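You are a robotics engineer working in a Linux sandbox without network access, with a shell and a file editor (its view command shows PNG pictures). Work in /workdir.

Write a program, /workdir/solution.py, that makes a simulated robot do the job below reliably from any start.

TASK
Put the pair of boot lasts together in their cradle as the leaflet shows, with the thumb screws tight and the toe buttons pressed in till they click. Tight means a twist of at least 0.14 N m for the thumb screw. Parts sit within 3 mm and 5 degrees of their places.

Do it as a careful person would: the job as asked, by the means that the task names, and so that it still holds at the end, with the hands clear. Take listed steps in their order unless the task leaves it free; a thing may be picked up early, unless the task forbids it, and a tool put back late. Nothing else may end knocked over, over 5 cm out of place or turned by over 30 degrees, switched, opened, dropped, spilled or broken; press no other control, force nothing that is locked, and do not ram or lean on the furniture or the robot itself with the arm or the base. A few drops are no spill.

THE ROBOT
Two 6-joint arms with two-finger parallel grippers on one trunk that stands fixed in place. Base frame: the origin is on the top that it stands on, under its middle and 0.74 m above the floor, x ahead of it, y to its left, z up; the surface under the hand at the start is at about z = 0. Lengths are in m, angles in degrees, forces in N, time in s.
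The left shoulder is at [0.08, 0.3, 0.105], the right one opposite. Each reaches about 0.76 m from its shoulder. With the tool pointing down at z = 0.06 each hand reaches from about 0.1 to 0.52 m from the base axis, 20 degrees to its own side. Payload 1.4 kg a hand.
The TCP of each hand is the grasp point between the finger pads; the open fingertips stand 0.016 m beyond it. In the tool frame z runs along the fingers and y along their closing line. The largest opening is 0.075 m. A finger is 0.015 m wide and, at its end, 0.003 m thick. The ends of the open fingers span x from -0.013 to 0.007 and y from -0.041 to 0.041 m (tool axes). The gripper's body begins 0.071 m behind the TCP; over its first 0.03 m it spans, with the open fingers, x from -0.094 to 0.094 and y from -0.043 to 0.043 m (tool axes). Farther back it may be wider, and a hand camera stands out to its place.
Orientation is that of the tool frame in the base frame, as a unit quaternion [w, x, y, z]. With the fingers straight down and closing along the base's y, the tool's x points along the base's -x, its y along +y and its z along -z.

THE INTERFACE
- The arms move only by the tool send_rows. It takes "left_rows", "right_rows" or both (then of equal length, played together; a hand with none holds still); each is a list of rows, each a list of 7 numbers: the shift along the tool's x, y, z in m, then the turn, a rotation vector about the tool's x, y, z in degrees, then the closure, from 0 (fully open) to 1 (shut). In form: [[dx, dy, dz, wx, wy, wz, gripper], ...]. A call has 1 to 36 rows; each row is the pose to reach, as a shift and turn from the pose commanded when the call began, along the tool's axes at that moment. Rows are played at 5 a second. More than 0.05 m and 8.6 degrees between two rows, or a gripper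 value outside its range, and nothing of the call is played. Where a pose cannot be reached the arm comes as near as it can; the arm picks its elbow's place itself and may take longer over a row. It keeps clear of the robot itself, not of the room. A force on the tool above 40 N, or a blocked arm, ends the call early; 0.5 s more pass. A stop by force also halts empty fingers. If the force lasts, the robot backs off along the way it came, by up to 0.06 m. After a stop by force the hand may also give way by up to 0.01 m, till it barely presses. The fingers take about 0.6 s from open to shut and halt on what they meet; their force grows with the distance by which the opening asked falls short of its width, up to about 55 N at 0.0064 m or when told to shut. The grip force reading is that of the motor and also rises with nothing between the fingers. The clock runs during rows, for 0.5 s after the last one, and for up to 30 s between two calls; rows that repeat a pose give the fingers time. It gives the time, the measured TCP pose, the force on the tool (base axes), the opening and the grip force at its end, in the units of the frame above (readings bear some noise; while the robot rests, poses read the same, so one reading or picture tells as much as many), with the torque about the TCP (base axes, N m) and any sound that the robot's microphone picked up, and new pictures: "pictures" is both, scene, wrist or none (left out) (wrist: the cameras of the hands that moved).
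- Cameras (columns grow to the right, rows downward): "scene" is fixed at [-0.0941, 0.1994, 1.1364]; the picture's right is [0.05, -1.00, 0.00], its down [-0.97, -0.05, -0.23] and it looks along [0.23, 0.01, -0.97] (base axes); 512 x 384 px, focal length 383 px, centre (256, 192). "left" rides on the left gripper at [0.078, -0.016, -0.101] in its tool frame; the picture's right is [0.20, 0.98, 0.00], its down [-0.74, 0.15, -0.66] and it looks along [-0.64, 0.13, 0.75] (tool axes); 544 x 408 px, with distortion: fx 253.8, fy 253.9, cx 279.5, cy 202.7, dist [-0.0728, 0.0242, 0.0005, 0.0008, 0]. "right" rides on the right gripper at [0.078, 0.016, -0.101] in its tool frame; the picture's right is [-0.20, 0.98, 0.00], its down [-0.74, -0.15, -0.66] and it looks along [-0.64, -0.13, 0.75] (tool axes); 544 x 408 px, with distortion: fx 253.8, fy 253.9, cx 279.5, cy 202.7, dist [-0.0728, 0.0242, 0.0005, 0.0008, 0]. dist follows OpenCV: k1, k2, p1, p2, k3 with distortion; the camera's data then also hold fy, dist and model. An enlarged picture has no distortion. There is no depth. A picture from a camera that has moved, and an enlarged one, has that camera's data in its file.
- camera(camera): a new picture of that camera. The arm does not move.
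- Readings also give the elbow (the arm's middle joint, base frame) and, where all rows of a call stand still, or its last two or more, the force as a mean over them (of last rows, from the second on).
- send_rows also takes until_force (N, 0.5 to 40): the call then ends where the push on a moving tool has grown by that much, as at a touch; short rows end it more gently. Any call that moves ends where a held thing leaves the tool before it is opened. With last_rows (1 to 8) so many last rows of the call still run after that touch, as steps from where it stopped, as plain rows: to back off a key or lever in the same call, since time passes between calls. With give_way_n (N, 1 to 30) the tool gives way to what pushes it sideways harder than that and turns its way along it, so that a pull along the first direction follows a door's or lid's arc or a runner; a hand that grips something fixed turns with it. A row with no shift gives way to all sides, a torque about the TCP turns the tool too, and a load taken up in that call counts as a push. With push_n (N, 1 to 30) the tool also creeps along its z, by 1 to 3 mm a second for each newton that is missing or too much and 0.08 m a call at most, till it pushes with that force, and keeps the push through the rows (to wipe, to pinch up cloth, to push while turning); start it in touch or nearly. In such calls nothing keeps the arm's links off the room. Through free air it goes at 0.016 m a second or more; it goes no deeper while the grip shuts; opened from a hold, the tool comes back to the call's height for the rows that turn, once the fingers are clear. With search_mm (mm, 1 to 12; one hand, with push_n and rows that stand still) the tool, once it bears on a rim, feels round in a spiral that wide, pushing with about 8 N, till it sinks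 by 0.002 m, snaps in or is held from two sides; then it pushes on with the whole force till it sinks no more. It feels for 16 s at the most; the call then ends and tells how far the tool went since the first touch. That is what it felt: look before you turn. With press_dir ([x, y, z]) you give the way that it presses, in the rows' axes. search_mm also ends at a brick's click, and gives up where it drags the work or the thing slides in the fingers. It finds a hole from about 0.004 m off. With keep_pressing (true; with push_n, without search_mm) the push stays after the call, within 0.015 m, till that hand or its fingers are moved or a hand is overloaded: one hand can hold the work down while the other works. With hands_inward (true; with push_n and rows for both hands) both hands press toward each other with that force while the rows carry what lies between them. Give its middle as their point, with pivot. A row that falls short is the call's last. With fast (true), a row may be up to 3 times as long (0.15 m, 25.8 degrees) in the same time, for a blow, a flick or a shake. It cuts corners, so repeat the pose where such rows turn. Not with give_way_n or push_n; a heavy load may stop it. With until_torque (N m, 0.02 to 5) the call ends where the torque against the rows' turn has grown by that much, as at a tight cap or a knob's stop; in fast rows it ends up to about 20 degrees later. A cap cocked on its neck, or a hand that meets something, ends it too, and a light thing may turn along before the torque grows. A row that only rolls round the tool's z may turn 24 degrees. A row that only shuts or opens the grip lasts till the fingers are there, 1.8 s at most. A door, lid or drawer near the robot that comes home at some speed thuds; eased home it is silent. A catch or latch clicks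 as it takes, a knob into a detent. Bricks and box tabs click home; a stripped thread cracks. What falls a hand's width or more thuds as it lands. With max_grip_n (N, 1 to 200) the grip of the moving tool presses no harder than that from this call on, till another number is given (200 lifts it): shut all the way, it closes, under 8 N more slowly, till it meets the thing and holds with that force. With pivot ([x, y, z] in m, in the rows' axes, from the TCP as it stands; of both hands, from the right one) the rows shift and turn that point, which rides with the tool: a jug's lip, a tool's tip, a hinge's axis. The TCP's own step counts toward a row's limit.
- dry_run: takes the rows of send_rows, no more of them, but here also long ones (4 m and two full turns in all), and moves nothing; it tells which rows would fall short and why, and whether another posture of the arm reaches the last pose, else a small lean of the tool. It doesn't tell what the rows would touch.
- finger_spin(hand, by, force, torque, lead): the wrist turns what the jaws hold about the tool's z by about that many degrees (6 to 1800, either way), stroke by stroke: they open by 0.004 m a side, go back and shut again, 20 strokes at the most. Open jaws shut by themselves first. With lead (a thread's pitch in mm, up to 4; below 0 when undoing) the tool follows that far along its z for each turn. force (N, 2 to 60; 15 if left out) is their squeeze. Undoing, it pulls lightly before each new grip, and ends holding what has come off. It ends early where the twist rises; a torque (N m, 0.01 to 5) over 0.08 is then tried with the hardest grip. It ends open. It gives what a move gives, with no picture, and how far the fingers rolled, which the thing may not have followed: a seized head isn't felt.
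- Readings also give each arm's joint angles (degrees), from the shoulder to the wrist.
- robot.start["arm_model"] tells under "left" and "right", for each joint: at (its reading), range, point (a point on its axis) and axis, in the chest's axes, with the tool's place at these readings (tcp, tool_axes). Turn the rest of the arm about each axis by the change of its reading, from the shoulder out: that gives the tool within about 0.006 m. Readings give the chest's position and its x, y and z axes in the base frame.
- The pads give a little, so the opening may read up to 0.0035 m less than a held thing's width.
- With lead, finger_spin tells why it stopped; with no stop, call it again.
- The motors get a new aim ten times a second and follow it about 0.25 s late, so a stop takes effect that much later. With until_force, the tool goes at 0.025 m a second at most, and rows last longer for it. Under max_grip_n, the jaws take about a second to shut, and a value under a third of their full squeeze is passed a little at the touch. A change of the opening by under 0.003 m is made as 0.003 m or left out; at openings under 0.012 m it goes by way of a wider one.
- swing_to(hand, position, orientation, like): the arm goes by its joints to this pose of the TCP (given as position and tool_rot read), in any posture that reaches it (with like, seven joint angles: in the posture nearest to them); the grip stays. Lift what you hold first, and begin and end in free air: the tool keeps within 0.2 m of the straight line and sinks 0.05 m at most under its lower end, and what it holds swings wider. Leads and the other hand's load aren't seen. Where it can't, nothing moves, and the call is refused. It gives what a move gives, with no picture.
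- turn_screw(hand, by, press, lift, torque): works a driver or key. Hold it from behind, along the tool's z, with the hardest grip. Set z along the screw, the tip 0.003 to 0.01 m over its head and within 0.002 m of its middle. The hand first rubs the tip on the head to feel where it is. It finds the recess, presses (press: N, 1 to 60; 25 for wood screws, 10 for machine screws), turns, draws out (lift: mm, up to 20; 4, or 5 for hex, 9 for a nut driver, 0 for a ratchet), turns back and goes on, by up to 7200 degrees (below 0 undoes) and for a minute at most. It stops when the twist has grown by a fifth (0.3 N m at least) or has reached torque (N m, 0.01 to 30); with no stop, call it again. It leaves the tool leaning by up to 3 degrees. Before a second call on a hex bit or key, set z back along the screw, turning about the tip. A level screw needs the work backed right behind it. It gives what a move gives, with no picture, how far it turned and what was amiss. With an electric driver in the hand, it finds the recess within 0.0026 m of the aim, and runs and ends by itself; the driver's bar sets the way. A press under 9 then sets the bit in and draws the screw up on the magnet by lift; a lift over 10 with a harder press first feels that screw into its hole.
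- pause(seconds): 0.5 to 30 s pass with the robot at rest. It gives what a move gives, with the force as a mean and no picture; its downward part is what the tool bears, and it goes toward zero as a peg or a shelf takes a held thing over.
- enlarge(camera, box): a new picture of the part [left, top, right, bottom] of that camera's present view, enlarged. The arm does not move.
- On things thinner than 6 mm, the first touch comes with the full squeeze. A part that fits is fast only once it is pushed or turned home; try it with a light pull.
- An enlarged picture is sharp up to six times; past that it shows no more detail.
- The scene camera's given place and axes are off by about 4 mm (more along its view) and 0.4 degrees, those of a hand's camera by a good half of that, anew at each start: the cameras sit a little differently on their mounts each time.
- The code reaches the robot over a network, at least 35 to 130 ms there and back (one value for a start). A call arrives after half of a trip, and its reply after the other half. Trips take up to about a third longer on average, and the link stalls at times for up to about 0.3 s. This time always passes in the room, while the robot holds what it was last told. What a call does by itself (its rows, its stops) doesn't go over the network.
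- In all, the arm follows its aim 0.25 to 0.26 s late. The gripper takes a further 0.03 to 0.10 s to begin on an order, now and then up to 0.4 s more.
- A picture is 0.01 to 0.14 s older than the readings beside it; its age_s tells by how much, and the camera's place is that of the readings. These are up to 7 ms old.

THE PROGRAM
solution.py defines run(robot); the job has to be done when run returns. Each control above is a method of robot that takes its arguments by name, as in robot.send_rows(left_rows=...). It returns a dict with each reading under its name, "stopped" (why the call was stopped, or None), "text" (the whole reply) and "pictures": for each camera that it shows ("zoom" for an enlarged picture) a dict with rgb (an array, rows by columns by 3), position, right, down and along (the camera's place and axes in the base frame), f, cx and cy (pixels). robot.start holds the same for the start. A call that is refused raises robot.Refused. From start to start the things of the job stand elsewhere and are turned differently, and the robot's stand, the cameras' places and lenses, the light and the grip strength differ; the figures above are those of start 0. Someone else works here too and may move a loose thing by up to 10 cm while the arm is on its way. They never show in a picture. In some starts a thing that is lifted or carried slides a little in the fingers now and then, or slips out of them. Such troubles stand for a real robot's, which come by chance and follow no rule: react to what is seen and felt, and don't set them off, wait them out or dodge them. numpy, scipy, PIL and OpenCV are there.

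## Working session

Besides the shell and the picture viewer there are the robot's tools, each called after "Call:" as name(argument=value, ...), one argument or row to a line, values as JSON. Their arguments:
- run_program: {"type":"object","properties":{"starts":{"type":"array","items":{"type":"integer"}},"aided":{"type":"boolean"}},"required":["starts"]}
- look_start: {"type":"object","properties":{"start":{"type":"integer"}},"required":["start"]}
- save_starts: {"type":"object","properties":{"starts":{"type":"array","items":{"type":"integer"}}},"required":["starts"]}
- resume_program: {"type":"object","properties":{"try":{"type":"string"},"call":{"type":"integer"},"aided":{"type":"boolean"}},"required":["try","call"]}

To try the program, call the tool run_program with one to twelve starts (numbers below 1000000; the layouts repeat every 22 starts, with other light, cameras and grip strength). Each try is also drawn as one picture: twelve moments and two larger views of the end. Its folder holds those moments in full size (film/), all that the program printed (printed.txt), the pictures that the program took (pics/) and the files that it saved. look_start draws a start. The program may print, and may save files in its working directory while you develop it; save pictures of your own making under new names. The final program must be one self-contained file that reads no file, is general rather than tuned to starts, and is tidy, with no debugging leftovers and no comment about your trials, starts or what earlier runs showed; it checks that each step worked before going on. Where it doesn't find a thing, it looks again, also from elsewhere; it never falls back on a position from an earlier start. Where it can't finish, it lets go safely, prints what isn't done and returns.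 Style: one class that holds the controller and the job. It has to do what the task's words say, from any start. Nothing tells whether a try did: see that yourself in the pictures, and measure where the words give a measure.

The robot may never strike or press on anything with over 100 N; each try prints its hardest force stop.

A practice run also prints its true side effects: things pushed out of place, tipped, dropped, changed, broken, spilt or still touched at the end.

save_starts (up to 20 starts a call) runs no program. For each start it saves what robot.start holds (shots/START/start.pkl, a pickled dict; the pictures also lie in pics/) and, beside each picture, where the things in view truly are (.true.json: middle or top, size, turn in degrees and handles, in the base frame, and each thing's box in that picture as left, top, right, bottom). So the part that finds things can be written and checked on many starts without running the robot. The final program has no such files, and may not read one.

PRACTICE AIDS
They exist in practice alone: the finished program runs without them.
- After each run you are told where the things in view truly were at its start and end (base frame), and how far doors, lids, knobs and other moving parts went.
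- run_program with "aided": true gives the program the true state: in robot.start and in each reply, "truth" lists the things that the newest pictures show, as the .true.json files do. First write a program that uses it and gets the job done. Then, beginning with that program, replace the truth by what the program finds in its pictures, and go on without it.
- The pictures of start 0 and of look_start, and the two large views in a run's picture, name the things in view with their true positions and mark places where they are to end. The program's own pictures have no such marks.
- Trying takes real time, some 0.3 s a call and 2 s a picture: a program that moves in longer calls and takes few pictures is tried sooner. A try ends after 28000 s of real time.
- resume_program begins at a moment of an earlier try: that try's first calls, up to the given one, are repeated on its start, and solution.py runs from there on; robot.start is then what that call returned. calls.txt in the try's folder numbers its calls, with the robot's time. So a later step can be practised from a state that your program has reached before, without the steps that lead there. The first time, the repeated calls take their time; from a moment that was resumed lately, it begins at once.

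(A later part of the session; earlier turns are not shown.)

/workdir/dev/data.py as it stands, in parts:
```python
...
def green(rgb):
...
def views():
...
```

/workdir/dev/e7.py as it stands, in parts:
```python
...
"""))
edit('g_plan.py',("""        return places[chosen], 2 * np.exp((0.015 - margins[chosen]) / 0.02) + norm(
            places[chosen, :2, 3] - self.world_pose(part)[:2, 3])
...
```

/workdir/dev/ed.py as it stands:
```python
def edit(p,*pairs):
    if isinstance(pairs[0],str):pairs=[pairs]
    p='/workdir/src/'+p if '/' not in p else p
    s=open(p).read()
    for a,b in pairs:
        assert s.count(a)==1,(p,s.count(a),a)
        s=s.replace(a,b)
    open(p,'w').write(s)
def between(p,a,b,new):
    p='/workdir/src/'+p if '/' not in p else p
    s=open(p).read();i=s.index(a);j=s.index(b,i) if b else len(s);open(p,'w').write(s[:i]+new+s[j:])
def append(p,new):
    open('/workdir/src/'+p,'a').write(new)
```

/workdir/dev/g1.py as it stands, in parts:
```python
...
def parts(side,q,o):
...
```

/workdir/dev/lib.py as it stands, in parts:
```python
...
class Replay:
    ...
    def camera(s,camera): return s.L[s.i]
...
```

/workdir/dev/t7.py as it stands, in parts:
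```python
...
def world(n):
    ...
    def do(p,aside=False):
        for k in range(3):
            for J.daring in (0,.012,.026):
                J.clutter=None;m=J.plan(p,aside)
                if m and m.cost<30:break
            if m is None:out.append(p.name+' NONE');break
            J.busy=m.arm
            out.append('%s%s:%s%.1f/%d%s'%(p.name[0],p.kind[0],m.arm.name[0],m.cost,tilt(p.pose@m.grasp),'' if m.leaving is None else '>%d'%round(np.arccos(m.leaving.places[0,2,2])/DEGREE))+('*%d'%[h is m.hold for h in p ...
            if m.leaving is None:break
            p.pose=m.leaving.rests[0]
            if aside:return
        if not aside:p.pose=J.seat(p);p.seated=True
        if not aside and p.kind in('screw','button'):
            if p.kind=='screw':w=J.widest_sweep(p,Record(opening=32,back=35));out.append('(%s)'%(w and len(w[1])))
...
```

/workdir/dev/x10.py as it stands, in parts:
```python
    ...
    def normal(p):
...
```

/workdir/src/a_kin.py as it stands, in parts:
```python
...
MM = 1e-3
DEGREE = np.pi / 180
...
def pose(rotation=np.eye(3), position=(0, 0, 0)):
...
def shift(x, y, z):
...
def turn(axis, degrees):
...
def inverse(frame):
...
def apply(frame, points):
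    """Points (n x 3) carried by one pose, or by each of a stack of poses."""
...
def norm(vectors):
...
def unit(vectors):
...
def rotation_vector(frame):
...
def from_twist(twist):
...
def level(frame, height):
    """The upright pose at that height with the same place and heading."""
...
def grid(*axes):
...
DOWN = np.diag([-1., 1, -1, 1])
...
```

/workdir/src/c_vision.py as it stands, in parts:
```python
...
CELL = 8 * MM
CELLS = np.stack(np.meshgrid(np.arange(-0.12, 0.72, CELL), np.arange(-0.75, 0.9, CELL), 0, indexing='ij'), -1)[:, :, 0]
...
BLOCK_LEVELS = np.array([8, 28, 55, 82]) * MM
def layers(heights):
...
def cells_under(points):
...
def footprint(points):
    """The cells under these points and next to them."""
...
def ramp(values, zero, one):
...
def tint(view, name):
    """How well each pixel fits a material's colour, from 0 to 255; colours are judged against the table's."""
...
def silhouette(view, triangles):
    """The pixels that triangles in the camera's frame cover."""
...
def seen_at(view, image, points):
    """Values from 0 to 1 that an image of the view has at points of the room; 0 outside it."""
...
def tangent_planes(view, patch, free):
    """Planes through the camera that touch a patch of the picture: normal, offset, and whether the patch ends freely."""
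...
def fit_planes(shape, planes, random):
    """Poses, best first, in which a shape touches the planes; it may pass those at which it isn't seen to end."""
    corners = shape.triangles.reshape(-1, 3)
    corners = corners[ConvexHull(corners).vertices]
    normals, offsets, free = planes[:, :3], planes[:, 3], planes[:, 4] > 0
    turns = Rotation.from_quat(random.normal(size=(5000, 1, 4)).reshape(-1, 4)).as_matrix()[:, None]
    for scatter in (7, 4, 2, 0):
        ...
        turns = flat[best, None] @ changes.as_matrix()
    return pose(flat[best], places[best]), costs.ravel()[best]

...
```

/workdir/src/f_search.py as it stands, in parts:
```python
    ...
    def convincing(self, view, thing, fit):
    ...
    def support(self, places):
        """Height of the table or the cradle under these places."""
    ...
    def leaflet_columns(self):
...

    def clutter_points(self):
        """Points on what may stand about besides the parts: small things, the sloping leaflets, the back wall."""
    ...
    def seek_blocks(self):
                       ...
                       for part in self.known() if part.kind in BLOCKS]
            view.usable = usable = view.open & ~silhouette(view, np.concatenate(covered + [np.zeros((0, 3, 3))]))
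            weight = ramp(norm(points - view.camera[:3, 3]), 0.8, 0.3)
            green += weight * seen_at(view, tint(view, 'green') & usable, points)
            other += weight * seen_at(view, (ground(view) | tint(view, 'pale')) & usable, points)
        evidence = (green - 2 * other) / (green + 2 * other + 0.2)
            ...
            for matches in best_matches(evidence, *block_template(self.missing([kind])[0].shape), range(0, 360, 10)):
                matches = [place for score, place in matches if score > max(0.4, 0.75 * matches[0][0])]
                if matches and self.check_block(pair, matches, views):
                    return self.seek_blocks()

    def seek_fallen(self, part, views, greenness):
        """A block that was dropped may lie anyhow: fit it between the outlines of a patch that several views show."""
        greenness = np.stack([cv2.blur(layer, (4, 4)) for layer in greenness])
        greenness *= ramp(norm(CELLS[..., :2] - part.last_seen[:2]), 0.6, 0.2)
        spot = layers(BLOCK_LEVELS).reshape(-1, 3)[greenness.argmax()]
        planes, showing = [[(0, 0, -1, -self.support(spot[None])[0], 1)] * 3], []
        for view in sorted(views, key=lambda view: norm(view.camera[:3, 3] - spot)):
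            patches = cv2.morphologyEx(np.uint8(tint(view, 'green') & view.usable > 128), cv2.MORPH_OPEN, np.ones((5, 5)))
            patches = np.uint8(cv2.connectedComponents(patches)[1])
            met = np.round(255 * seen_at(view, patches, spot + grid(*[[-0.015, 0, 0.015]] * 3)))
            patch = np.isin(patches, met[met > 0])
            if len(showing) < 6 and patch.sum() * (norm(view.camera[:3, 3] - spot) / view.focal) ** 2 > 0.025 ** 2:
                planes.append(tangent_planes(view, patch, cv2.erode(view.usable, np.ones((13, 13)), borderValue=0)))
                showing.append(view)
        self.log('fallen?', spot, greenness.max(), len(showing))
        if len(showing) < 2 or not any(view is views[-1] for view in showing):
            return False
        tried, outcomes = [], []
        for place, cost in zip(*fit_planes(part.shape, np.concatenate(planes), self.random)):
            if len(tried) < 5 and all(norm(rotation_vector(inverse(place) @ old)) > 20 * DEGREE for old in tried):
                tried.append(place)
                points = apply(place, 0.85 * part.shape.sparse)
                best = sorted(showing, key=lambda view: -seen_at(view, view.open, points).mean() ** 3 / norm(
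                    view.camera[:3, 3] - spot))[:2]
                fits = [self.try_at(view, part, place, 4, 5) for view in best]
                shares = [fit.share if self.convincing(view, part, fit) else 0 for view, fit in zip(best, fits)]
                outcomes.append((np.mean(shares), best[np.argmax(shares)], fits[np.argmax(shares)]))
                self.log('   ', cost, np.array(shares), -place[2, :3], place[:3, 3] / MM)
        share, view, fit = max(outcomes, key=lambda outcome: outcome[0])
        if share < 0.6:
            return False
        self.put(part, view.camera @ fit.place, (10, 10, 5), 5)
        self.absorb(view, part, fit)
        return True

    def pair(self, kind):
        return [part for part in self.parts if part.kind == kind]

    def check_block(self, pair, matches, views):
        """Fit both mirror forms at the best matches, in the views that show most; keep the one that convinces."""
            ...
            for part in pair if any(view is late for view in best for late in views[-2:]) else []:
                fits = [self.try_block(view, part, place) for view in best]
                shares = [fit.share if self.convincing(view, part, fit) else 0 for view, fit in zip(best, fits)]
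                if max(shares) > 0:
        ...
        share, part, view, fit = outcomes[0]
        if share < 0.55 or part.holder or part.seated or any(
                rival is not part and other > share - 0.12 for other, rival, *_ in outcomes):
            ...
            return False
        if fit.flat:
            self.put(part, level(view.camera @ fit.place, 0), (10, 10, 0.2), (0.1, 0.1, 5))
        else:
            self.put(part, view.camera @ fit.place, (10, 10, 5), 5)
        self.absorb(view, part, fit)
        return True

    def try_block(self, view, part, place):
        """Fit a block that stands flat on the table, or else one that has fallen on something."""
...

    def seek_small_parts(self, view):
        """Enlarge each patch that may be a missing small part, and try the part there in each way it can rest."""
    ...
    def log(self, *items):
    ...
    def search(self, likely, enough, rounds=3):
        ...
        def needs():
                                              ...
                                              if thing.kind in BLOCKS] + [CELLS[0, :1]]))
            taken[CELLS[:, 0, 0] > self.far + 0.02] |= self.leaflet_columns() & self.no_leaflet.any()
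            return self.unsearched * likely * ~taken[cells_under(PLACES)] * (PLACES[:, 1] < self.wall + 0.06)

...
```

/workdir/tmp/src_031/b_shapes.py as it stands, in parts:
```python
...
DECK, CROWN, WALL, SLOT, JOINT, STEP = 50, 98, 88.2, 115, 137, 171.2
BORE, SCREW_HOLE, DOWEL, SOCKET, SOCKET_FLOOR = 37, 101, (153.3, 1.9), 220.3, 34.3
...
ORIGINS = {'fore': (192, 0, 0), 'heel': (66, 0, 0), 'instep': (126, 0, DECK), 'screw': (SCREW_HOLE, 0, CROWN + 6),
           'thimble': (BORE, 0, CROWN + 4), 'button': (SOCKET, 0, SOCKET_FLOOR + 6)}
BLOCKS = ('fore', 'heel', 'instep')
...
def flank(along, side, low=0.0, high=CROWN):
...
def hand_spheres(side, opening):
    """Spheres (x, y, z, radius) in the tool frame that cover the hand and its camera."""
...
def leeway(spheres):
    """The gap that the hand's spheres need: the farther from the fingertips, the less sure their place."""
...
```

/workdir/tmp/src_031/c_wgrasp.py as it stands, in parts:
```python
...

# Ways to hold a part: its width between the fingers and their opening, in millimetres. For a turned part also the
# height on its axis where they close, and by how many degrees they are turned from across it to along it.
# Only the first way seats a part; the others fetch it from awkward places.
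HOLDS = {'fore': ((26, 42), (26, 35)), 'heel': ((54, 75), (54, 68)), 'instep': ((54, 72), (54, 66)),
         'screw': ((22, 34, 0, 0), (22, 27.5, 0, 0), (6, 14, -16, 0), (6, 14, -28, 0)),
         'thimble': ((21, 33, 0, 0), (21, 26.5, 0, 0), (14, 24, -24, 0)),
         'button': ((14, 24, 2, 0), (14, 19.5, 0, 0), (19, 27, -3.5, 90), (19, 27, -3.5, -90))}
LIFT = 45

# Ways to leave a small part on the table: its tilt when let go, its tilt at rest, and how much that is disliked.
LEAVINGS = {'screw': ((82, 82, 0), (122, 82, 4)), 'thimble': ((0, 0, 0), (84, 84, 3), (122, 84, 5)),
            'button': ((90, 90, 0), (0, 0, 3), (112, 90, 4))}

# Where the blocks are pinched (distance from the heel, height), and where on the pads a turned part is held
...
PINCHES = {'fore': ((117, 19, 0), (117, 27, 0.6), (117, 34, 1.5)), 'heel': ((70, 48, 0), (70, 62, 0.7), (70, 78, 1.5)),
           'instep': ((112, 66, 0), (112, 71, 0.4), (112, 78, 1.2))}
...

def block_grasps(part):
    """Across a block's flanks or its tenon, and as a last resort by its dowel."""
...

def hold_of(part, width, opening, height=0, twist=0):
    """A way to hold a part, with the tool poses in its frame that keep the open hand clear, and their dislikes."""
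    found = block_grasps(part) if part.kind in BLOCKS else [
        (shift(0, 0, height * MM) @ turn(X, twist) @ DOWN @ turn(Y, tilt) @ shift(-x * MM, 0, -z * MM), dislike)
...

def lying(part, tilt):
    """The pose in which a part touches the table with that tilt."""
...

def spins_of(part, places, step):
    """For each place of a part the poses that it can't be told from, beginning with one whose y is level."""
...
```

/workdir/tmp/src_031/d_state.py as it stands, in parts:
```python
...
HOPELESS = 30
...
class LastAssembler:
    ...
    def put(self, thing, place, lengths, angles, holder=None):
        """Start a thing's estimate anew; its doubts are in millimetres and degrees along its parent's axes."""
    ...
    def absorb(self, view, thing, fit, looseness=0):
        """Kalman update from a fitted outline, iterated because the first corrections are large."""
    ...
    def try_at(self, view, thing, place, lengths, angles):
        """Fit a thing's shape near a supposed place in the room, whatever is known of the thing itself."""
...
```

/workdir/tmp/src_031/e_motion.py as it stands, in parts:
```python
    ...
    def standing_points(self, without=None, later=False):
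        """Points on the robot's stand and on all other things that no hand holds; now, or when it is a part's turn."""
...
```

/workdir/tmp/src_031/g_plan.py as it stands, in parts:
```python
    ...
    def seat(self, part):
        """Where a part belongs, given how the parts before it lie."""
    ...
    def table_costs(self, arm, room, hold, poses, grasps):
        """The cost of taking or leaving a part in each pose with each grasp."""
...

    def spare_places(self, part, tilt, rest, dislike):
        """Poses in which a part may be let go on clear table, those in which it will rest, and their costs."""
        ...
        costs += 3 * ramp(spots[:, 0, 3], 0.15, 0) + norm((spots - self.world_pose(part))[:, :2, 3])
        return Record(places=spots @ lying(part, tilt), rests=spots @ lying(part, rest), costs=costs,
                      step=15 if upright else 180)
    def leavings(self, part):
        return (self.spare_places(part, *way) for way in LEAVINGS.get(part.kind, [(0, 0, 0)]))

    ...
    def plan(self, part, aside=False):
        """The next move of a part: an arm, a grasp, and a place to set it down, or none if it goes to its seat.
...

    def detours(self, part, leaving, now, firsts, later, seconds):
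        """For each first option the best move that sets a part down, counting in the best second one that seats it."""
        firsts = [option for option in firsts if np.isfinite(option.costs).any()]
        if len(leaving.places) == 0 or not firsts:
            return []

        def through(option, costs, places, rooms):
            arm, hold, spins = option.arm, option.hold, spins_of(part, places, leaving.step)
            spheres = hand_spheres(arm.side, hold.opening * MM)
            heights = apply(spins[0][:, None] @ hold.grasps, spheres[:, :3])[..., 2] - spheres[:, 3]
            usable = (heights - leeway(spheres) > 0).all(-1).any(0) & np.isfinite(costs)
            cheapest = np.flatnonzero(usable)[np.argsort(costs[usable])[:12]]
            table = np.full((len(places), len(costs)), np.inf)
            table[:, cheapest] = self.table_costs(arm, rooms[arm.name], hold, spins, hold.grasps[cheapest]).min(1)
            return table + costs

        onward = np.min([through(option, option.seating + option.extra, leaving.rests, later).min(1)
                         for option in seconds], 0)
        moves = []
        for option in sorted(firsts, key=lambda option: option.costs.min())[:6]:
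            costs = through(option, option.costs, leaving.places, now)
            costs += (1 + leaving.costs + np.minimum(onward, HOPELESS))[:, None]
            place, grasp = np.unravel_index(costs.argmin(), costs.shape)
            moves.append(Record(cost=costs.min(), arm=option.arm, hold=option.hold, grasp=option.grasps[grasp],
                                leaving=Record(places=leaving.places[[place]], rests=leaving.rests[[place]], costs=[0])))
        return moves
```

```bash
cd /workdir/dev; export OMP_NUM_THREADS=1 OPENBLAS_NUM_THREADS=1; cat > f.sh <<'E'
for a in "$@"; do echo "== $a"; python3 t21.py 031_start$a 2>&1 | grep -v ' reg \| s False' | grep -v 's False' | awk '/fallen/{n=0; f=$0; next} /^ +[0-9]+     /{if(n++==0)print f; if(n<=2)print; next} {print}' | cut -c1-130 | tail -${N:-7}; done
E
(bash f.sh "1 260 273 330 5" "11 562 578 640 4" "15 262 275 340 5" > ../tmp/a.txt &  bash f.sh "19 228 243 300 2" "14 240 282 340 2" "7 779 809 880 4" > ../tmp/b.txt; wait); cat ../tmp/a.txt ../tmp/b.txt
```

```text
== 1 260 273 330 5
   282 instep ((r 0.42) (l 0.23) (r 0.22))
   285 instep ((l 0.42) (r 0.42))
   288 fallen? [0.50 0.48 0.08] 2.48 3
   288     0.76 [0.0000 0.0000] [0.47 0.13 -0.87] [525.3 494.2 24.5]
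   288     0.777 [0.00 0.41] [-0.83 0.07 -0.55] [516.3 489.3 32.6]
   291 instep ((l 0.56) (r 0.29) (r 0.24) (l 0.24) (r 0.23) (l 0.2))
   294 instep ((l 0.51) (r 0.48) (l 0.46) (r 0.25) (r 0.21) (l 0.21) (l 0.2))
== 11 562 578 640 4
   637     0.028 [0.87 0.93] [-0.17 -0.99 0.02] [367.3 423.4 35.4]
   637     0.186 [0.0000 0.0000] [-0.02 1.00 0.07] [377.9 501.5 32.4]
   637 fallen? [0.50 -0.05 0.03] 3.75 5
   637     0.331 [0.98 0.79] [0.51 0.03 0.86] [529.3 -84.3 32.4]
   637     0.808 [0.0000 0.0000] [0.44 0.72 -0.54] [508.0 -85.9 8.7]
637 1.9s ('[518.5 -80.0 12.2]', '[-106.9 137.8 44.3]', '[340.6 281.6 -0.1]') [([0.513, -0.079, 0.014], 151)]
640 0.3s ('[518.5 -79.6 12.0]', '[-106.9 137.8 44.3]', '[340.6 281.6 -0.1]') [([0.513, -0.079, 0.014], 151)]
== 15 262 275 340 5
   278 instep ((l 0.54) (r 0.45))
   281 fallen? [0.38 0.49 0.03] 1.73 2
   281     0.0428 [0.91 0.88] [-0.99 0.04 0.17] [383.0 492.9 45.5]
   281     0.0682 [0.55 0.59] [-0.92 0.18 -0.36] [409.0 496.5 39.3]
281 0.5s ('[403.8 501.7 41.9]', '[100.9 -25.1 87.0]', '[281.7 332.1 -0.2]') [([0.411, 0.496, 0.041], 90)]
284 0.2s ('[404.7 501.4 41.1]', '[95.6 -33.3 80.3]', '[281.7 332.1 -0.2]') [([0.411, 0.496, 0.041], 90)]
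== 19 228 243 300 2
   252 fallen? [0.42 -0.14 0.03] 2 2
   252     0.355 [0.89 0.82] [-0.11 0.99 0.08] [419.1 -128.5 35.7]
   252     0.395 [0.0000 0.0000] [0.01 -0.21 -0.98] [401.1 -147.3 7.0]
252 0.6s ('[405.3 -174.5 24.4]', '[-97.5 14.7 4.5]', '[328.3 85.4 -0.0]') [([0.409, -0.18, 0.025], 99)]
255 1.4s ('[405.3 -174.1 24.8]', '[-97.5 14.7 4.5]', '[328.3 85.4 -0.1]') [([0.409, -0.18, 0.025], 99)]
== 14 240 282 340 2
   285 heel ((r 0.45) (l 0.43))
   288 fallen? [0.34 -0.01 0.08] 1.92 2
   288     0.212 [0.77 0.89] [-0.09 0.99 0.05] [375.1 -4.1 33.5]
   288     0.583 [0.0000 0.0000] [0.01 0.18 -0.98] [362.4 -36.7 -0.0]
288 0.6s ('[375.7 -52.9 22.5]', '[-97.7 -12.8 4.6]', '[325.3 190.1 -0.4]') [([0.377, -0.062, 0.025], 99)]
291 0.2s ('[376.1 -52.4 24.1]', '[-97.7 -12.8 4.8]', '[325.2 190.1 -0.4]') [([0.377, -0.062, 0.025], 99)]
== 7 779 809 880 4
   829     1.65 [0.0000 0.0000] [-0.45 0.03 0.89] [514.8 9.4 52.6]
   838 fallen? [0.50 0.03 0.06] 3.64 6
   838     1.73 [0.0000 0.0000] [-0.85 -0.00 -0.53] [498.0 15.7 30.8]
   838     1.81 [0.00 0.40] [-0.50 -0.04 0.86] [511.6 14.0 54.6]
   841 fallen? [0.50 0.03 0.06] 3.48 6
   841     1.46 [0.00 0.44] [-0.61 0.07 0.79] [511.6 8.7 48.1]
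   841     1.47 [0.0000 0.0000] [-0.90 0.00 -0.44] [495.2 15.4 31.1]
```

```bash
cd /workdir/dev; cat > e.py <<'E'
from ed import *
between('f_search.py','    def seek_fallen(self','    def pair(self','''    def seek_fallen(self, part, views, greenness):
        """A block that was dropped may lie anyhow: try the places where the newest view and others show green."""
        points = layers(BLOCK_LEVELS)
        greenness = np.stack([cv2.blur(layer, (4, 4)) for layer in greenness]) * ~self.under_leaflets()
        greenness *= ramp(norm(points - part.last_seen), 0.8, 0.2) * seen_at(views[-1], views[-1].unexplained, points)
        for _ in range(3):
            spot = points.reshape(-1, 3)[greenness.argmax()]
            if greenness.max() > 0.8 and self.check_fallen(part, views, spot):
                return True
            greenness[norm(points[..., :2] - spot[:2]) < 0.08] = 0
        return False

    def check_fallen(self, part, views, spot):
        """Fit a block between the outlines that a patch of green has in several views, and check it by its edges."""
        planes, showing, outcomes = [[(0, 0, -1, -self.support(spot[None])[0], 1)] * 3], [], []
        for view in sorted(views, key=lambda view: norm(view.camera[:3, 3] - spot)):
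            patches = np.uint8(cv2.connectedComponents(view.unexplained)[1])
            met = np.round(255 * seen_at(view, patches, spot + grid(*[[-0.015, 0, 0.015]] * 3)))
            patch = np.isin(patches, met[met > 0])
            if len(showing) < 6 and np.sqrt(patch.sum()) * norm(view.camera[:3, 3] - spot) / view.focal > 0.02:
                planes.append(tangent_planes(view, patch, cv2.erode(view.usable, np.ones((13, 13)), borderValue=0)))
                showing.append(view)
        self.log('fallen?', spot, len(showing))
        for place in fit_planes(part.shape, np.concatenate(planes), self.random) if len(showing) > 1 else []:
            if len(outcomes) < 4 and all(norm(rotation_vector(inverse(place) @ old[0])) > 20 * DEGREE for old in outcomes):
                points = apply(place, 0.85 * part.shape.sparse)
                best = sorted(showing, key=lambda view: -seen_at(view, view.usable // 2 + view.open // 2, points).mean()
                              ** 3 / norm(view.camera[:3, 3] - spot))[:2]
                fits = [self.try_at(view, part, place, 4, 5) for view in best]
                shares = [fit.share if self.convincing(view, part, fit) else 0 for view, fit in zip(best, fits)]
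                outcomes.append((place, np.mean(shares), best[np.argmax(shares)], fits[np.argmax(shares)]))
                self.log('   ', np.array(shares), -place[2, :3], place[:3, 3] / MM)
        _, share, view, fit = max(outcomes, key=lambda outcome: outcome[1], default=[0] * 4)
        if share > 0.6:
            self.put(part, view.camera @ fit.place, (10, 10, 5), 5)
            self.absorb(view, part, fit)
        return share > 0.6

''')
edit('f_search.py',('''            view.usable = usable = view.open & ~silhouette(view, np.concatenate(covered + [np.zeros((0, 3, 3))]))
''','''            view.usable = view.open & ~silhouette(view, np.concatenate(covered + [np.zeros((0, 3, 3))]))
            view.unexplained = cv2.morphologyEx(np.uint8(tint(view, 'green') & view.usable > 128) * 255, cv2.MORPH_OPEN,
                                                np.ones((5, 5)))
'''),("tint(view, 'green') & usable, points","tint(view, 'green') & view.usable, points"),("tint(view, 'pale')) & usable","tint(view, 'pale')) & view.usable"),
('''    def clutter_points(self):''','''    def under_leaflets(self):
        return (CELLS[..., 0] > self.far + 0.02) & self.leaflet_columns() & self.no_leaflet.any()

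    def clutter_points(self):'''),
('''            taken[CELLS[:, 0, 0] > self.far + 0.02] |= self.leaflet_columns() & self.no_leaflet.any()
''','''            taken |= self.under_leaflets()
'''))
edit('c_vision.py',("    return pose(flat[best], places[best]), costs.ravel()[best]","    return pose(flat[best], places[best])"),
("Rotation.from_quat(random.normal(size=(5000, 1, 4)).reshape(-1, 4))","Rotation.from_quat(random.normal(size=(5000, 4)))"))
E
python3 e.py; export OMP_NUM_THREADS=1 OPENBLAS_NUM_THREADS=1; (N=9 bash f.sh "1 260 273 400 5" "11 562 578 640 4" > ../tmp/a.txt &  N=30 bash f.sh  "7 779 809 900 4" > ../tmp/b.txt; wait); cat ../tmp/a.txt ../tmp/b.txt; Q=1 python3 v.py 031_start7 'range(809,850)' 5 .5
```

```text
== 1 260 273 400 5
   279 instep ((l 0.5))
   282 fallen? [0.50 0.48 0.08] 2
   282     [0.0000 0.0000] [0.72 -0.35 0.60] [538.4 508.5 44.7]
   282     [0.00 0.42] [0.44 0.13 -0.89] [524.8 495.0 23.8]
   282 fallen? [0.42 0.65 0.01] 2
   282     [0.88 0.84] [0.55 0.03 0.84] [372.1 659.5 35.1]
   282     [0.00 0.50] [0.33 0.75 0.57] [384.6 633.6 37.3]
282 0.8s ('[381.2 652.4 10.6]', '[-164.9 56.0 -42.5]', '[322.7 386.0 -0.1]') [([0.395, 0.642, 0.014], 151)]
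285 0.2s ('[379.2 649.6 12.8]', '[-164.4 57.5 -42.5]', '[322.7 386.0 -0.1]') [([0.395, 0.642, 0.014], 151)]
== 11 562 578 640 4
   590 fallen? [0.36 0.36 0.08] 3
   590     [0.76 0.89] [-0.10 -0.99 0.04] [364.1 419.8 37.6]
   590     [0.00 0.55] [-0.14 -0.95 -0.27] [366.5 396.7 35.0]
   590 instep ((l 0.47))
   593 fallen? [0.49 -0.04 0.06] 2
   593     [0.79 0.93] [0.49 0.03 0.87] [528.3 -84.4 33.8]
   593     [0.0000 0.0000] [-0.39 0.89 0.24] [511.3 -52.8 41.0]
593 0.5s ('[517.8 -81.2 12.7]', '[-102.0 139.7 43.5]', '[340.6 281.7 -0.1]') [([0.513, -0.079, 0.014], 151)]
596 0.2s ('[517.9 -81.2 12.6]', '[-102.0 139.7 43.5]', '[340.6 281.7 -0.1]') [([0.513, -0.079, 0.014], 151)]
== 7 779 809 900 4
   814 instep ((r 0.52) (l 0.49) (l 0.47) (r 0.46) (l 0.42) (l 0.4))
   817 instep ((l 0.42))
   817 instep ((l 0.56) (r 0.56) (l 0.54) (r 0.47) (r 0.42))
   820 instep ((r 0.55) (l 0.51) (r 0.45) (l 0.44))
   823 instep ((r 0.6) (l 0.54) (r 0.54) (r 0.51) (l 0.43) (l 0.43))
```

View /workdir/tmp/m.png

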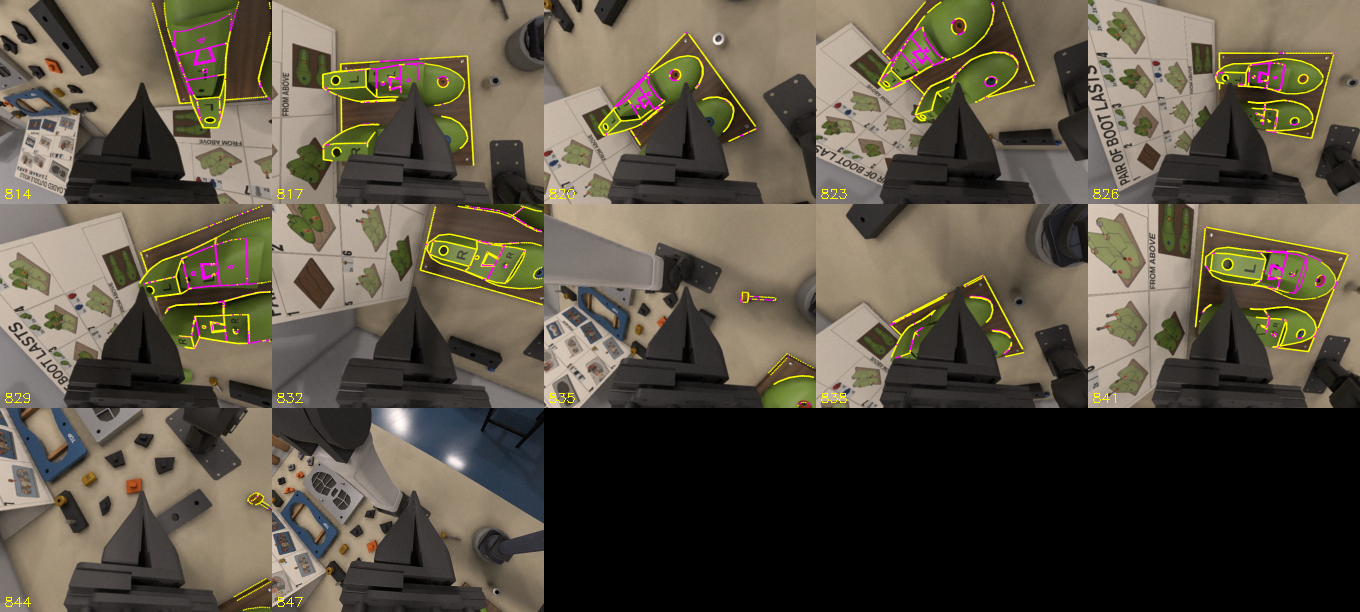

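```bash
cd /workdir/dev; cat > e.py <<'E'
from ed import *
between('f_search.py','    def seek_fallen(self','    def pair(self','''    def seek_fallen(self, part, views, greenness):
        """A block that was dropped may lie anyhow: try where the newest view and others show green, and its seat."""
        points = layers(BLOCK_LEVELS)
        greenness = np.stack([cv2.blur(layer, (4, 4)) for layer in greenness]) * ~self.under_leaflets()
        greenness *= ramp(norm(points - part.last_seen), 0.8, 0.2) * seen_at(views[-1], views[-1].unexplained, points)
        for _ in range(3):
            spot = points.reshape(-1, 3)[greenness.argmax()]
            if greenness.max() > 0.8 and self.check_fallen(part, views, self.outlined(part, views, spot), 4, 0.6):
                return True
            greenness[norm(points[..., :2] - spot[:2]) < 0.08] = 0
        perches = self.seat(part) @ shift(0, 0, 7 * MM) @ turn(Y, -12)
        perches = perches @ from_twist(self.random.normal(size=(4, 6)) * [0.008, 0.008, 0.002, 0.05, 0.05, 0.2])
        return part.kind == 'instep' and self.check_fallen(part, views, perches, 7, 0.7)

    def outlined(self, part, views, spot):
        """A few poses, all unlike, in which a block has the outlines that a patch of green shows in several views."""
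        planes, places = [[(0, 0, -1, -self.support(spot[None])[0], 1)] * 3], []
        for view in sorted(views, key=lambda view: norm(view.camera[:3, 3] - spot)):
            patches = np.uint8(cv2.connectedComponents(view.unexplained)[1])
            met = np.round(255 * seen_at(view, patches, spot + grid(*[[-0.015, 0, 0.015]] * 3)))
            patch = np.isin(patches, met[met > 0])
            if len(planes) < 7 and np.sqrt(patch.sum()) * norm(view.camera[:3, 3] - spot) / view.focal > 0.02:
                planes.append(tangent_planes(view, patch, cv2.erode(view.usable, np.ones((13, 13)), borderValue=0)))
        self.log('fallen?', spot, len(planes) - 1)
        for place in fit_planes(part.shape, np.concatenate(planes), self.random) if len(planes) > 2 else []:
            if all(norm(rotation_vector(inverse(place) @ old)) > 20 * DEGREE for old in places):
                places.append(place)
        return places[:4]

    def check_fallen(self, part, views, places, slack, needed):
        """Fit a block near each place in the two views that show most of it; keep the best fit if it convinces."""
        outcomes = []
        for place in places:
            points = apply(place, 0.85 * part.shape.sparse)
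            merit = [seen_at(view, view.usable // 4 + view.open // 2, points).mean() ** 3
                     / norm(view.camera[:3, 3] - place[:3, 3]) for view in views]
            best = [views[i] for i in np.argsort(merit)[-2:]]
            fits = [self.try_at(view, part, place, slack, 1.25 * slack) for view in best]
            if len(fits) == 2 and all(self.convincing(view, part, fit) for view, fit in zip(best, fits)):
                first, second = (apply(view.camera @ fit.place, part.shape.sparse) for view, fit in zip(best, fits))
                self.log('   ', np.array([fit.share for fit in fits]), -place[2, :3], place[:3, 3] / MM, norm(first - second).max() / MM)
                outcomes.append((np.mean([fit.share for fit in fits]) - 3 * norm(first - second).std(), best[1], fits[1]))
        share, view, fit = max(outcomes, key=lambda outcome: outcome[0], default=[0] * 3)
        if share > needed:
            self.put(part, view.camera @ fit.place, (10, 10, 5), 5)
            self.absorb(view, part, fit)
        return share > needed

''')
E
python3 e.py; export OMP_NUM_THREADS=1 OPENBLAS_NUM_THREADS=1; (for a in "1 260 273 400 5" "11 562 578 640 4" "15 262 275 340 5"; do python3 t21.py 031_start$a | grep -v ' reg \|instep ((\|s False' | cut -c1-130| tail -12; done > ../tmp/a.txt &  python3 t21.py 031_start7 779 809 850 4 | grep -v ' reg \|instep ((' | cut -c1-130 | head -30 > ../tmp/b.txt; wait); cat ../tmp/a.txt ../tmp/b.txt
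```

```text
   276 fallen? [0.50 0.50 0.08] 1
   279 fallen? [0.34 0.62 0.06] 1
   279     [0.45 0.40] [-0.22 -0.05 -0.97] [335.3 430.0 56.8] 38.1
   282 fallen? [0.50 0.48 0.08] 2
   282 fallen? [0.42 0.65 0.01] 2
   282     [0.87 0.88] [0.54 0.02 0.84] [372.3 659.5 35.0] 4.74
   282     [0.77 0.50] [0.28 0.89 0.35] [367.3 652.3 39.4] 9.17
282 0.8s ('[381.2 652.4 10.6]', '[-164.9 56.0 -42.5]', '[322.7 386.0 -0.1]') [([0.395, 0.642, 0.014], 151)]
285 0.2s ('[379.2 649.7 12.8]', '[-164.4 57.5 -42.5]', '[322.7 386.0 -0.1]') [([0.395, 0.642, 0.014], 151)]
   584     [0.66 0.41] [-0.15 -0.03 -0.99] [338.5 226.8 62.4] 20.4
   587     [0.68 0.42] [-0.12 -0.00 -0.99] [346.1 230.2 67.6] 21.9
   587     [0.41 0.43] [-0.25 0.03 -0.97] [334.6 219.5 68.4] 21.5
   590 fallen? [0.36 0.36 0.08] 3
   590     [0.90 0.78] [-0.09 -0.99 0.09] [363.5 421.5 38.4] 5.78
   590     [0.41 0.42] [-0.21 0.11 -0.97] [346.2 216.6 64.7] 19.3
   590     [0.41 0.42] [-0.31 -0.06 -0.95] [347.4 230.1 60.9] 18.2
   590     [0.71 0.43] [-0.14 0.08 -0.99] [354.7 225.9 64.3] 32.5
   593 fallen? [0.49 -0.04 0.06] 2
   593     [0.93 0.80] [0.50 0.02 0.87] [528.5 -84.2 33.5] 6.4
593 0.4s ('[514.7 -78.1 16.2]', '[111.1 -133.4 -46.5]', '[340.6 281.7 -0.1]') [([0.513, -0.079, 0.014], 151)]
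596 0.2s ('[514.7 -78.1 16.2]', '[111.1 -133.4 -46.5]', '[340.6 281.7 -0.1]') [([0.513, -0.079, 0.014], 151)]
   278 fallen? [0.40 0.49 0.01] 1
   281 fallen? [0.38 0.49 0.03] 2
   281     [0.88 0.91] [-0.99 0.04 0.17] [383.0 492.9 45.5] 6.97
   281     [0.59 0.55] [-0.92 0.18 -0.36] [409.0 496.5 39.3] 18.2
   281     [0.52 0.51] [-0.41 -0.86 0.29] [381.7 489.8 43.4] 19.9
   281     [0.68 0.47] [0.94 -0.25 0.23] [389.5 492.5 50.4] 7.8
281 0.4s ('[403.8 501.7 41.9]', '[100.9 -25.1 87.0]', '[281.7 332.1 -0.2]') [([0.411, 0.496, 0.041], 90)]
284 0.2s ('[404.7 501.4 41.1]', '[95.6 -33.3 80.3]', '[281.7 332.1 -0.2]') [([0.411, 0.496, 0.041], 90)]
814 1.3s False [([0.282, 0.066, 0.088], 14)]
   817     [0.55 0.44] [-0.18 0.05 -0.98] [287.0 61.5 66.0] 17.4
   817     [0.54 0.42] [-0.25 -0.01 -0.97] [306.3 39.0 57.5] 25.1
   817     [0.56 0.43] [-0.20 0.01 -0.98] [296.4 46.7 63.5] 10.6
817 2.2s False [([0.282, 0.066, 0.088], 14)]
   820     [0.60 0.45] [-0.18 -0.01 -0.98] [305.9 70.1 66.2] 12.1
   820     [0.50 0.42] [-0.18 0.06 -0.98] [309.4 47.3 60.3] 36
   820     [0.61 0.46] [-0.21 0.12 -0.97] [305.1 52.3 61.9] 8.73
820 2.4s False [([0.282, 0.066, 0.088], 14)]
   823     [0.54 0.46] [-0.23 0.03 -0.97] [306.0 67.4 58.6] 20.4
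   823     [0.48 0.44] [-0.31 0.12 -0.94] [310.8 42.5 62.0] 12.5
823 1.6s False [([0.282, 0.066, 0.088], 14)]
   826     [0.49 0.48] [-0.16 0.02 -0.99] [302.5 51.1 59.3] 14.5
   826     [0.63 0.78] [-0.22 -0.01 -0.98] [299.0 55.0 60.3] 20.1
   826     [0.80 0.77] [-0.22 0.00 -0.97] [299.1 55.2 58.4] 3.79
826 0.6s ('[291.6 55.6 88.4]', '[-1.6 -13.8 -0.1]', '[298.3 121.0 -0.3]') [([0.282, 0.066, 0.088], 14)]
829 0.2s ('[291.2 56.0 89.0]', '[-1.9 -13.6 -0.0]', '[298.2 121.0 -0.3]') [([0.282, 0.066, 0.088], 14)]
```

```bash
cd /workdir/dev; cat > e.py <<'E'
from ed import *
edit('f_search.py',("- 3 * norm(first - second).std(), best[1]","- 6 * norm(first - second).max(), best[1]"),
("return part.kind == 'instep' and self.check_fallen(part, views, perches, 7, 0.7)","near = part.kind == 'instep' and norm((self.seat(part)[:3, 3] - part.last_seen)[:2]) < 0.15\n        return near and self.check_fallen(part, views, perches, 7, 0.68)"),
("""                fits = [self.try_block(view, part, place) for view in best]
""","""                fits = [self.try_at(view, part, place, (5, 5, 0.3), (0.2, 0.2, 7)) for view in best]
"""),
("if share < 0.55 or part.holder or part.seated or any(","if share < (0.55 if part.last_seen is None else 0.65) or part.holder or part.seated or any("),
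("""        if fit.flat:
            self.put(part, level(view.camera @ fit.place, 0), (10, 10, 0.2), (0.1, 0.1, 5))
        else:
            self.put(part, view.camera @ fit.place, (10, 10, 5), 5)
""","""        self.put(part, level(view.camera @ fit.place, 0), (10, 10, 0.2), (0.1, 0.1, 5))
"""),
("""                matches = [place for score, place in matches if score > max(0.4, 0.75 * matches[0][0])]
""","""                matches = [place for score, place in matches if score > max(0.4, 0.75 * matches[0][0])
                           and self.support(apply(place, pair[0].shape.sparse)).mean() < MM]
"""))
between('f_search.py','    def try_block(','    def seek_small_parts','')
edit('c_wgrasp.py',
("""# Ways to hold a part: its width between the fingers and their opening, in millimetres. For a turned part also the
# height on its axis where they close, and by how many degrees they are turned from across it to along it.
# Only the first way seats a part; the others fetch it from awkward places.
HOLDS = {'fore': ((26, 42), (26, 35)), 'heel': ((54, 75), (54, 68)), 'instep': ((54, 72), (54, 66)),
""","""# Ways to hold a part: its width between the fingers and their opening, in millimetres. For a turned part also the
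# height on its axis where they close. Then by how many degrees the hand is turned over from its usual side.
# Only the first way seats a part; the others fetch it from awkward places or set it upright.
HOLDS = {'fore': ((26, 42), (26, 35), (26, 42, 0, 180)),
         'heel': ((54, 75), (54, 68), (54, 75, 0, 180), (50, 64, 0, 90)),
         'instep': ((54, 72), (54, 66), (54, 75, 0, 180), (48, 62, 0, 90)),
"""),
("""# Ways to leave a small part on the table: its tilt when let go, its tilt at rest, and how much that is disliked.
LEAVINGS = {'screw': ((82, 82, 0), (122, 82, 4)), 'thimble': ((0, 0, 0), (84, 84, 3), (122, 84, 5)),
            'button': ((90, 90, 0), (0, 0, 3), (112, 90, 4))}
""","""# Ways to leave a part on the table: its tilt when let go, its tilt at rest, how much that is disliked, and the axis.
LEAVINGS = {'fore': ((0, 0, 0), (40, 0, 2), (62, 0, 4)),
            'heel': ((0, 0, 0), (20, 0, 1, X), (-20, 0, 1, X), (29, 0, 2, X), (-29, 0, 2, X), (45, 0, 3), (-45, 0, 3)),
            'instep': ((0, 0, 0), (35, 0, 1), (-35, 0, 1), (55, 0, 2), (40, 0, 1, X), (-40, 0, 1, X)),
            'screw': ((82, 82, 0), (122, 82, 4)), 'thimble': ((0, 0, 0), (84, 84, 3), (122, 84, 5)),
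            'button': ((90, 90, 0), (0, 0, 3), (112, 90, 4))}
"""))
between('c_wgrasp.py','def block_grasps','def hold_of','''def block_grasps(part, twist):
    """Across a block's flanks or its tenon, from above or from below; by its dowel; or from a side by sole and top."""
    def place(along, across, height):
        return shift(*np.subtract((along, across * part.side, height), ORIGINS[part.kind]) * MM)

    if twist == 90:
        for along, across, heading, tilt in grid((102, 108), (-16, -9, 9, 16), (0, 180), np.arange(-30, 31, 7.5)):
            yield (place(along, across, ORIGINS[part.kind][2] + 24.5) @ turn(X, -90 * np.sign(across) * part.side)
                   @ turn(Z, heading) @ DOWN @ turn(Y, tilt) @ shift(0, 0, -8 * MM), abs(across) / 12 + (tilt / 30) ** 2)
        return
    tilts = np.arange(52.5, 300, 7.5) if twist else np.arange(-60, 46, 7.5)
    for along, height, dislike in PINCHES[part.kind]:
        middle = np.mean([flank(along, side, height - 8)[0, 1] for side in (1, -1)]) * (part.kind != 'fore')
        for heading, tilt, roll in grid((0, 180), tilts, [0] if part.kind == 'fore' or twist else (0, -11, 11)):
            yield (place(along, middle, height) @ turn(Z, heading) @ turn(X, roll) @ DOWN @ turn(Y, tilt)
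                   @ shift(0, 0, -8 * MM), dislike + (not twist) * (tilt / 30) ** 2 + (roll / 7) ** 2)
    for heading, tilt in grid(np.arange(0, 360, 15), (-15, 0, 15)) if part.kind == 'fore' and not twist else []:
        yield place(*DOWEL, DECK + 5) @ turn(Z, heading) @ DOWN @ turn(Y, tilt) @ shift(-1.5 * MM, 0, -12.5 * MM), 6


''')
edit('c_wgrasp.py',("found = block_grasps(part) if","found = block_grasps(part, twist) if"))
between('c_wgrasp.py','def lying','def spins_of','''def lying(part, tilt, axis=Y):
    """The pose in which a part touches the table with that tilt; a block is tipped about the edge of its sole."""
    points = apply(turn(axis, tilt), part.shape.points)
    foot = points[:, 2].argmin()
    aside = (part.shape.points - points)[foot, :2] * (part.kind in BLOCKS)
    return shift(*aside, -points[foot, 2]) @ turn(axis, tilt)


''')
edit('g_plan.py',("def spare_places(self, part, tilt, rest, dislike):","def spare_places(self, part, tilt, rest, dislike, axis=Y):"),
("places=spots @ lying(part, tilt), rests","places=spots @ lying(part, tilt, axis), rests"),
("LEAVINGS.get(part.kind, [(0, 0, 0)])","LEAVINGS[part.kind]"))
between('g_plan.py','    def detours(',None,'''    def detours(self, part, leaving, now, firsts, later, seconds):
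        """For each first option the best move that sets a part down, counting in the best second one that seats it."""
        def usable(option, costs, places):
            spheres = hand_spheres(option.arm.side, option.hold.opening * MM)
            tools = spins_of(part, places[:1], leaving.step)[0][:, None] @ option.hold.grasps
            heights = apply(tools, spheres[:, :3])[..., 2] - spheres[:, 3] - leeway(spheres) + self.daring / 9
            return np.flatnonzero(((heights > 0).all(-1) & (tools[..., 2, 2] < -0.3)).any(0) & np.isfinite(costs))

        def through(option, costs, places, rooms):
            cheapest = sorted(usable(option, costs, places), key=lambda grasp: costs[grasp])[:12]
            table = np.full((len(places), len(costs)), np.inf)
            table[:, cheapest] = self.table_costs(option.arm, rooms[option.arm.name], option.hold, spins_of(
                part, places, leaving.step), option.hold.grasps[cheapest]).min(1)
            return table + costs

        firsts = [option for option in firsts if len(leaving.places) and len(usable(option, option.costs, leaving.places))]
        if not firsts:
            return []
        onward = np.min([through(option, option.seating + option.extra, leaving.rests, later).min(1)
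                         for option in seconds], 0)
        moves = []
        for option in sorted(firsts, key=lambda option: option.costs.min())[:6]:
            costs = through(option, option.costs, leaving.places, now)
            costs += (1 + leaving.costs + np.minimum(onward, HOPELESS))[:, None]
            place, grasp = np.unravel_index(costs.argmin(), costs.shape)
            moves.append(Record(cost=costs.min(), arm=option.arm, hold=option.hold, grasp=option.grasps[grasp],
                                leaving=Record(places=leaving.places[[place]], rests=leaving.rests[[place]], costs=[0])))
        return moves
''')
E
python3 e.py; cat t7.py | head -30; cat > t23.py <<'E'
"toppled blocks: planning"
from t7 import *
rng=np.random.default_rng(int(sys.argv[2]))
DOWNS={'heel':[(-.08,.98,.16),(-.01,-.98,.17),(.7,0,.71)],'instep':[(.52,0,.86),(-1,0,0),(0,-.95,.33)],'fore':[(.36,0,.93)]}
for n in eval(sys.argv[1]):
    J=world(n)
    for kind,k,reps in (('heel',0,2),('heel',1,2),('instep',0,5),('instep',1,2),('instep',2,1),('fore',0,1),('heel',2,1)):
      for rep in range(reps):
        p=J.pair(kind)[rng.integers(2)];idx=J.parts.index(p)
        for q in J.parts[:6]:
            q.seated=J.parts.index(q)<idx;q.pose=None
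            if q.seated:q.seated=False;q.pose=J.seat(q);q.seated=True
        d=unit(np.array(DOWNS[kind][k]))*[1,p.side,1];Rm=pose(Rotation.align_vectors([[0,0,-1]],[d])[0].as_matrix())
        free=cv2.distanceTransform(np.uint8(J.clear[0]&~footprint(J.standing_points(p)[:len(J.stand)])),cv2.DIST_L2,3)*CELL
        for _ in range(1000):
            P=shift(*(J.cradle.pose[:2,3]+rng.uniform(-1,1,2)*[.2,.3]),0)@turn(Z,rng.uniform(0,360))@Rm;pts=apply(P,p.shape.points)
            P=shift(0,0,(J.support(pts)-pts[:,2]).max())@P;pts=apply(P,p.shape.points)
            if free[cells_under(pts)].min()>0 and pts[:,1].max()<J.wall and pts[:,0].max()<J.far+.03 and cKDTree(np.concatenate([apply(q.pose,q.shape.points) for q in J.parts if q.pose is not None and q is not p])).query(pts)[0].min()>.004:break
        p.pose=P;out=[];t0=time.time()
        for step in range(4):
            for J.daring in (0,.012,.026):
                J.clutter=None;m=J.plan(p)
                if m and m.cost<HOPELESS:break
            if m is None:out.append('NONE');break
            J.busy=m.arm
            out.append('%s%.1f/%d%s'%(m.arm.name[0],m.cost,tilt(p.pose@m.grasp),'' if m.leaving is None else '>%d(%d)'%(round(np.arccos(m.leaving.places[0,2,2])/DEGREE),tilt(m.leaving.places[0]@m.grasp)))+('*%d'%[h is m.hold for h in p.holds].index(True))+'d'*(J.daring>0))
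            if m.leaving is None:break
            p.pose=m.leaving.rests[0]
        print(n,p.name,k,((P[:2,3]-J.cradle.pose[:2,3])*1000).round(),' '.join(out),round(time.time()-t0),flush=True)
E
export OMP_NUM_THREADS=1 OPENBLAS_NUM_THREADS=1; (timeout 500 python3 t23.py '[11]' 1 > ../tmp/a.txt 2>&1 & timeout 500 python3 t23.py '[2]' 2 > ../tmp/b.txt 2>&1; wait); cat ../tmp/a.txt ../tmp/b.txt
```

```text
"plan offline from true places"
from lib import *
import json
def world(n):
    st=pickle.load(open(f'/workdir/shots/{n}/start.pkl','rb'));J=LastAssembler(Fake(st));T=json.load(open(f'/workdir/shots/{n}/pics/000_scene.true.json'))['things']
    cy={0:.28,4:.28,8:.28,10:.28,11:.28,12:.28,13:.28,1:.38,6:.38,16:.38,18:.38,5:.33,15:.33,3:.23,2:.18,14:.18,7:.13,17:.08,19:.08,9:.03}[n]
    cx=.285 if n in(3,5,7,15) else .335
    J.put(J.cradle,shift(cx,cy,0),1,1);J.far=cx+.148;J.wall=cy+.41;J.clear[:,(CELLS[:,0,0]>-.3)&(CELLS[:,0,0]<.64)]=True;J.clear[:,:,CELLS[0,:,1]>J.wall]=False;J.clear[:,:,CELLS[0,:,1]<cy-.42]=False
    J.no_leaflet[:]=abs(CELLS[0,:,1]-cy)>.2
    for th in T:
        t,P=truth_pose(J,th)
        if t:J.put(t,P,1,1)
        else:
            k=[k for k in PROFILES if k in th['name']]
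            if k:
                p=J.missing(k)[0] if k[0]!='button' else J.pair('button')['blue' in th['name']]
                z=np.array(PROFILES[p.kind])[:,1];P=shift(*th['centre'])@turn(Z,th['yaw'])@turn(Y,th.get('tilt',0))@shift(0,0,-(z.min()+z.max())/2*MM);J.put(p,P,1,1)
            elif 'tread' in th['name']:
                pts=apply(shift(*th['centre'])@turn(Z,th['yaw']),grid(np.linspace(-.5,.5,30)*th['size'][0],np.linspace(-.5,.5,30)*th['size'][1],[0]));J.clear[:2]&=~footprint(pts)
    for t in J.known():J.clear|=footprint(apply(t.pose,t.shape.points))
    return J
def tilt(T):return round(np.degrees(np.arctan2(T[2,0],-T[2,2])))
if __name__=='__main__':
  for n in eval(sys.argv[1]):
    J=world(n);out=[];t0=time.time()
    def do(p,aside=False):
        for k in range(3):
            for J.daring in (0,.012,.026):
                J.clutter=None;m=J.plan(p,aside)
                if m and m.cost<30:break
11 left heel 0 [ -6. 288.] NONE 3
11 right heel 0 [-136.  282.] NONE 3
11 left heel 1 [ 49. 166.] l9.5/-14>29(-15)*3 l0.9/-15*0 5
11 left heel 1 [ -16. -263.] l8.7/-1>29(0)*3 l1.0/-7*0 7
11 right instep 0 [ 115. -185.] r9.7/36>55(-57)*2 l1.3/-7*0 6
11 right instep 0 [-123. -251.] r7.9/36>55(-57)*2 l1.3/-7*0 6
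11 right instep 0 [ 56. 183.] NONE 2
11 right instep 0 [ 69. 251.] l9.3/-36>55(58)*2 l0.7/-7*0 6
11 left instep 0 [ -41. -297.] l7.8/-44>55(50)*2 l0.6/0*0 6
11 right instep 1 [ -32. -236.] l10.8/30*0 1
11 right instep 1 [-171. -145.] l12.2/-52>0(38)*0 l0.6/-7*0 6
11 left instep 2 [  79. -223.] l8.1/-30>40(-30)*3 l0.6/-7*0 7
11 left fore 0 [-119. -130.] NONE 1
11 left heel 2 [110. 175.] l10.3/-38>45(52)*2 l0.9/-7*0 7
2 right heel 0 [  25. -210.] l9.9/-3>20(-7)*3 l0.9/-7*0 5
2 left heel 0 [ 68. -46.] r13.2/-18>20(-23)*3 l2.3/-7*0 6
2 right heel 1 [ 45. 198.] l9.4/-14>29(-15)*3 l1.0/-15*0 5
2 right heel 1 [-114. -240.] l8.8/-1>29(0)*3 l0.9/-7*0 7
2 right instep 0 [-17. 239.] NONE 2
2 right instep 0 [-46. 284.] l8.9/-36>55(58)*2 l0.7/0*0 5
2 left instep 0 [ -37. -182.] l11.8/-29>55(65)*2d l1.2/0*0 8
2 right instep 0 [  2. 262.] l9.0/36>55(-58)*2 l0.9/0*0 6
2 left instep 0 [ 114. -292.] l8.8/-44>55(50)*2 l1.0/0*0 7
2 right instep 1 [-177.  289.] l4.2/37*0 0
2 left instep 1 [   9. -296.] r9.7/-45*0 1
2 left instep 2 [  45. -129.] r11.0/22>55(-68)*3 l1.4/-7*0 7
2 left fore 0 [ 108. -262.] NONE 1
2 right heel 2 [-21. 183.] l12.8/23>45(-68)*2d l1.3/0*0 7
```

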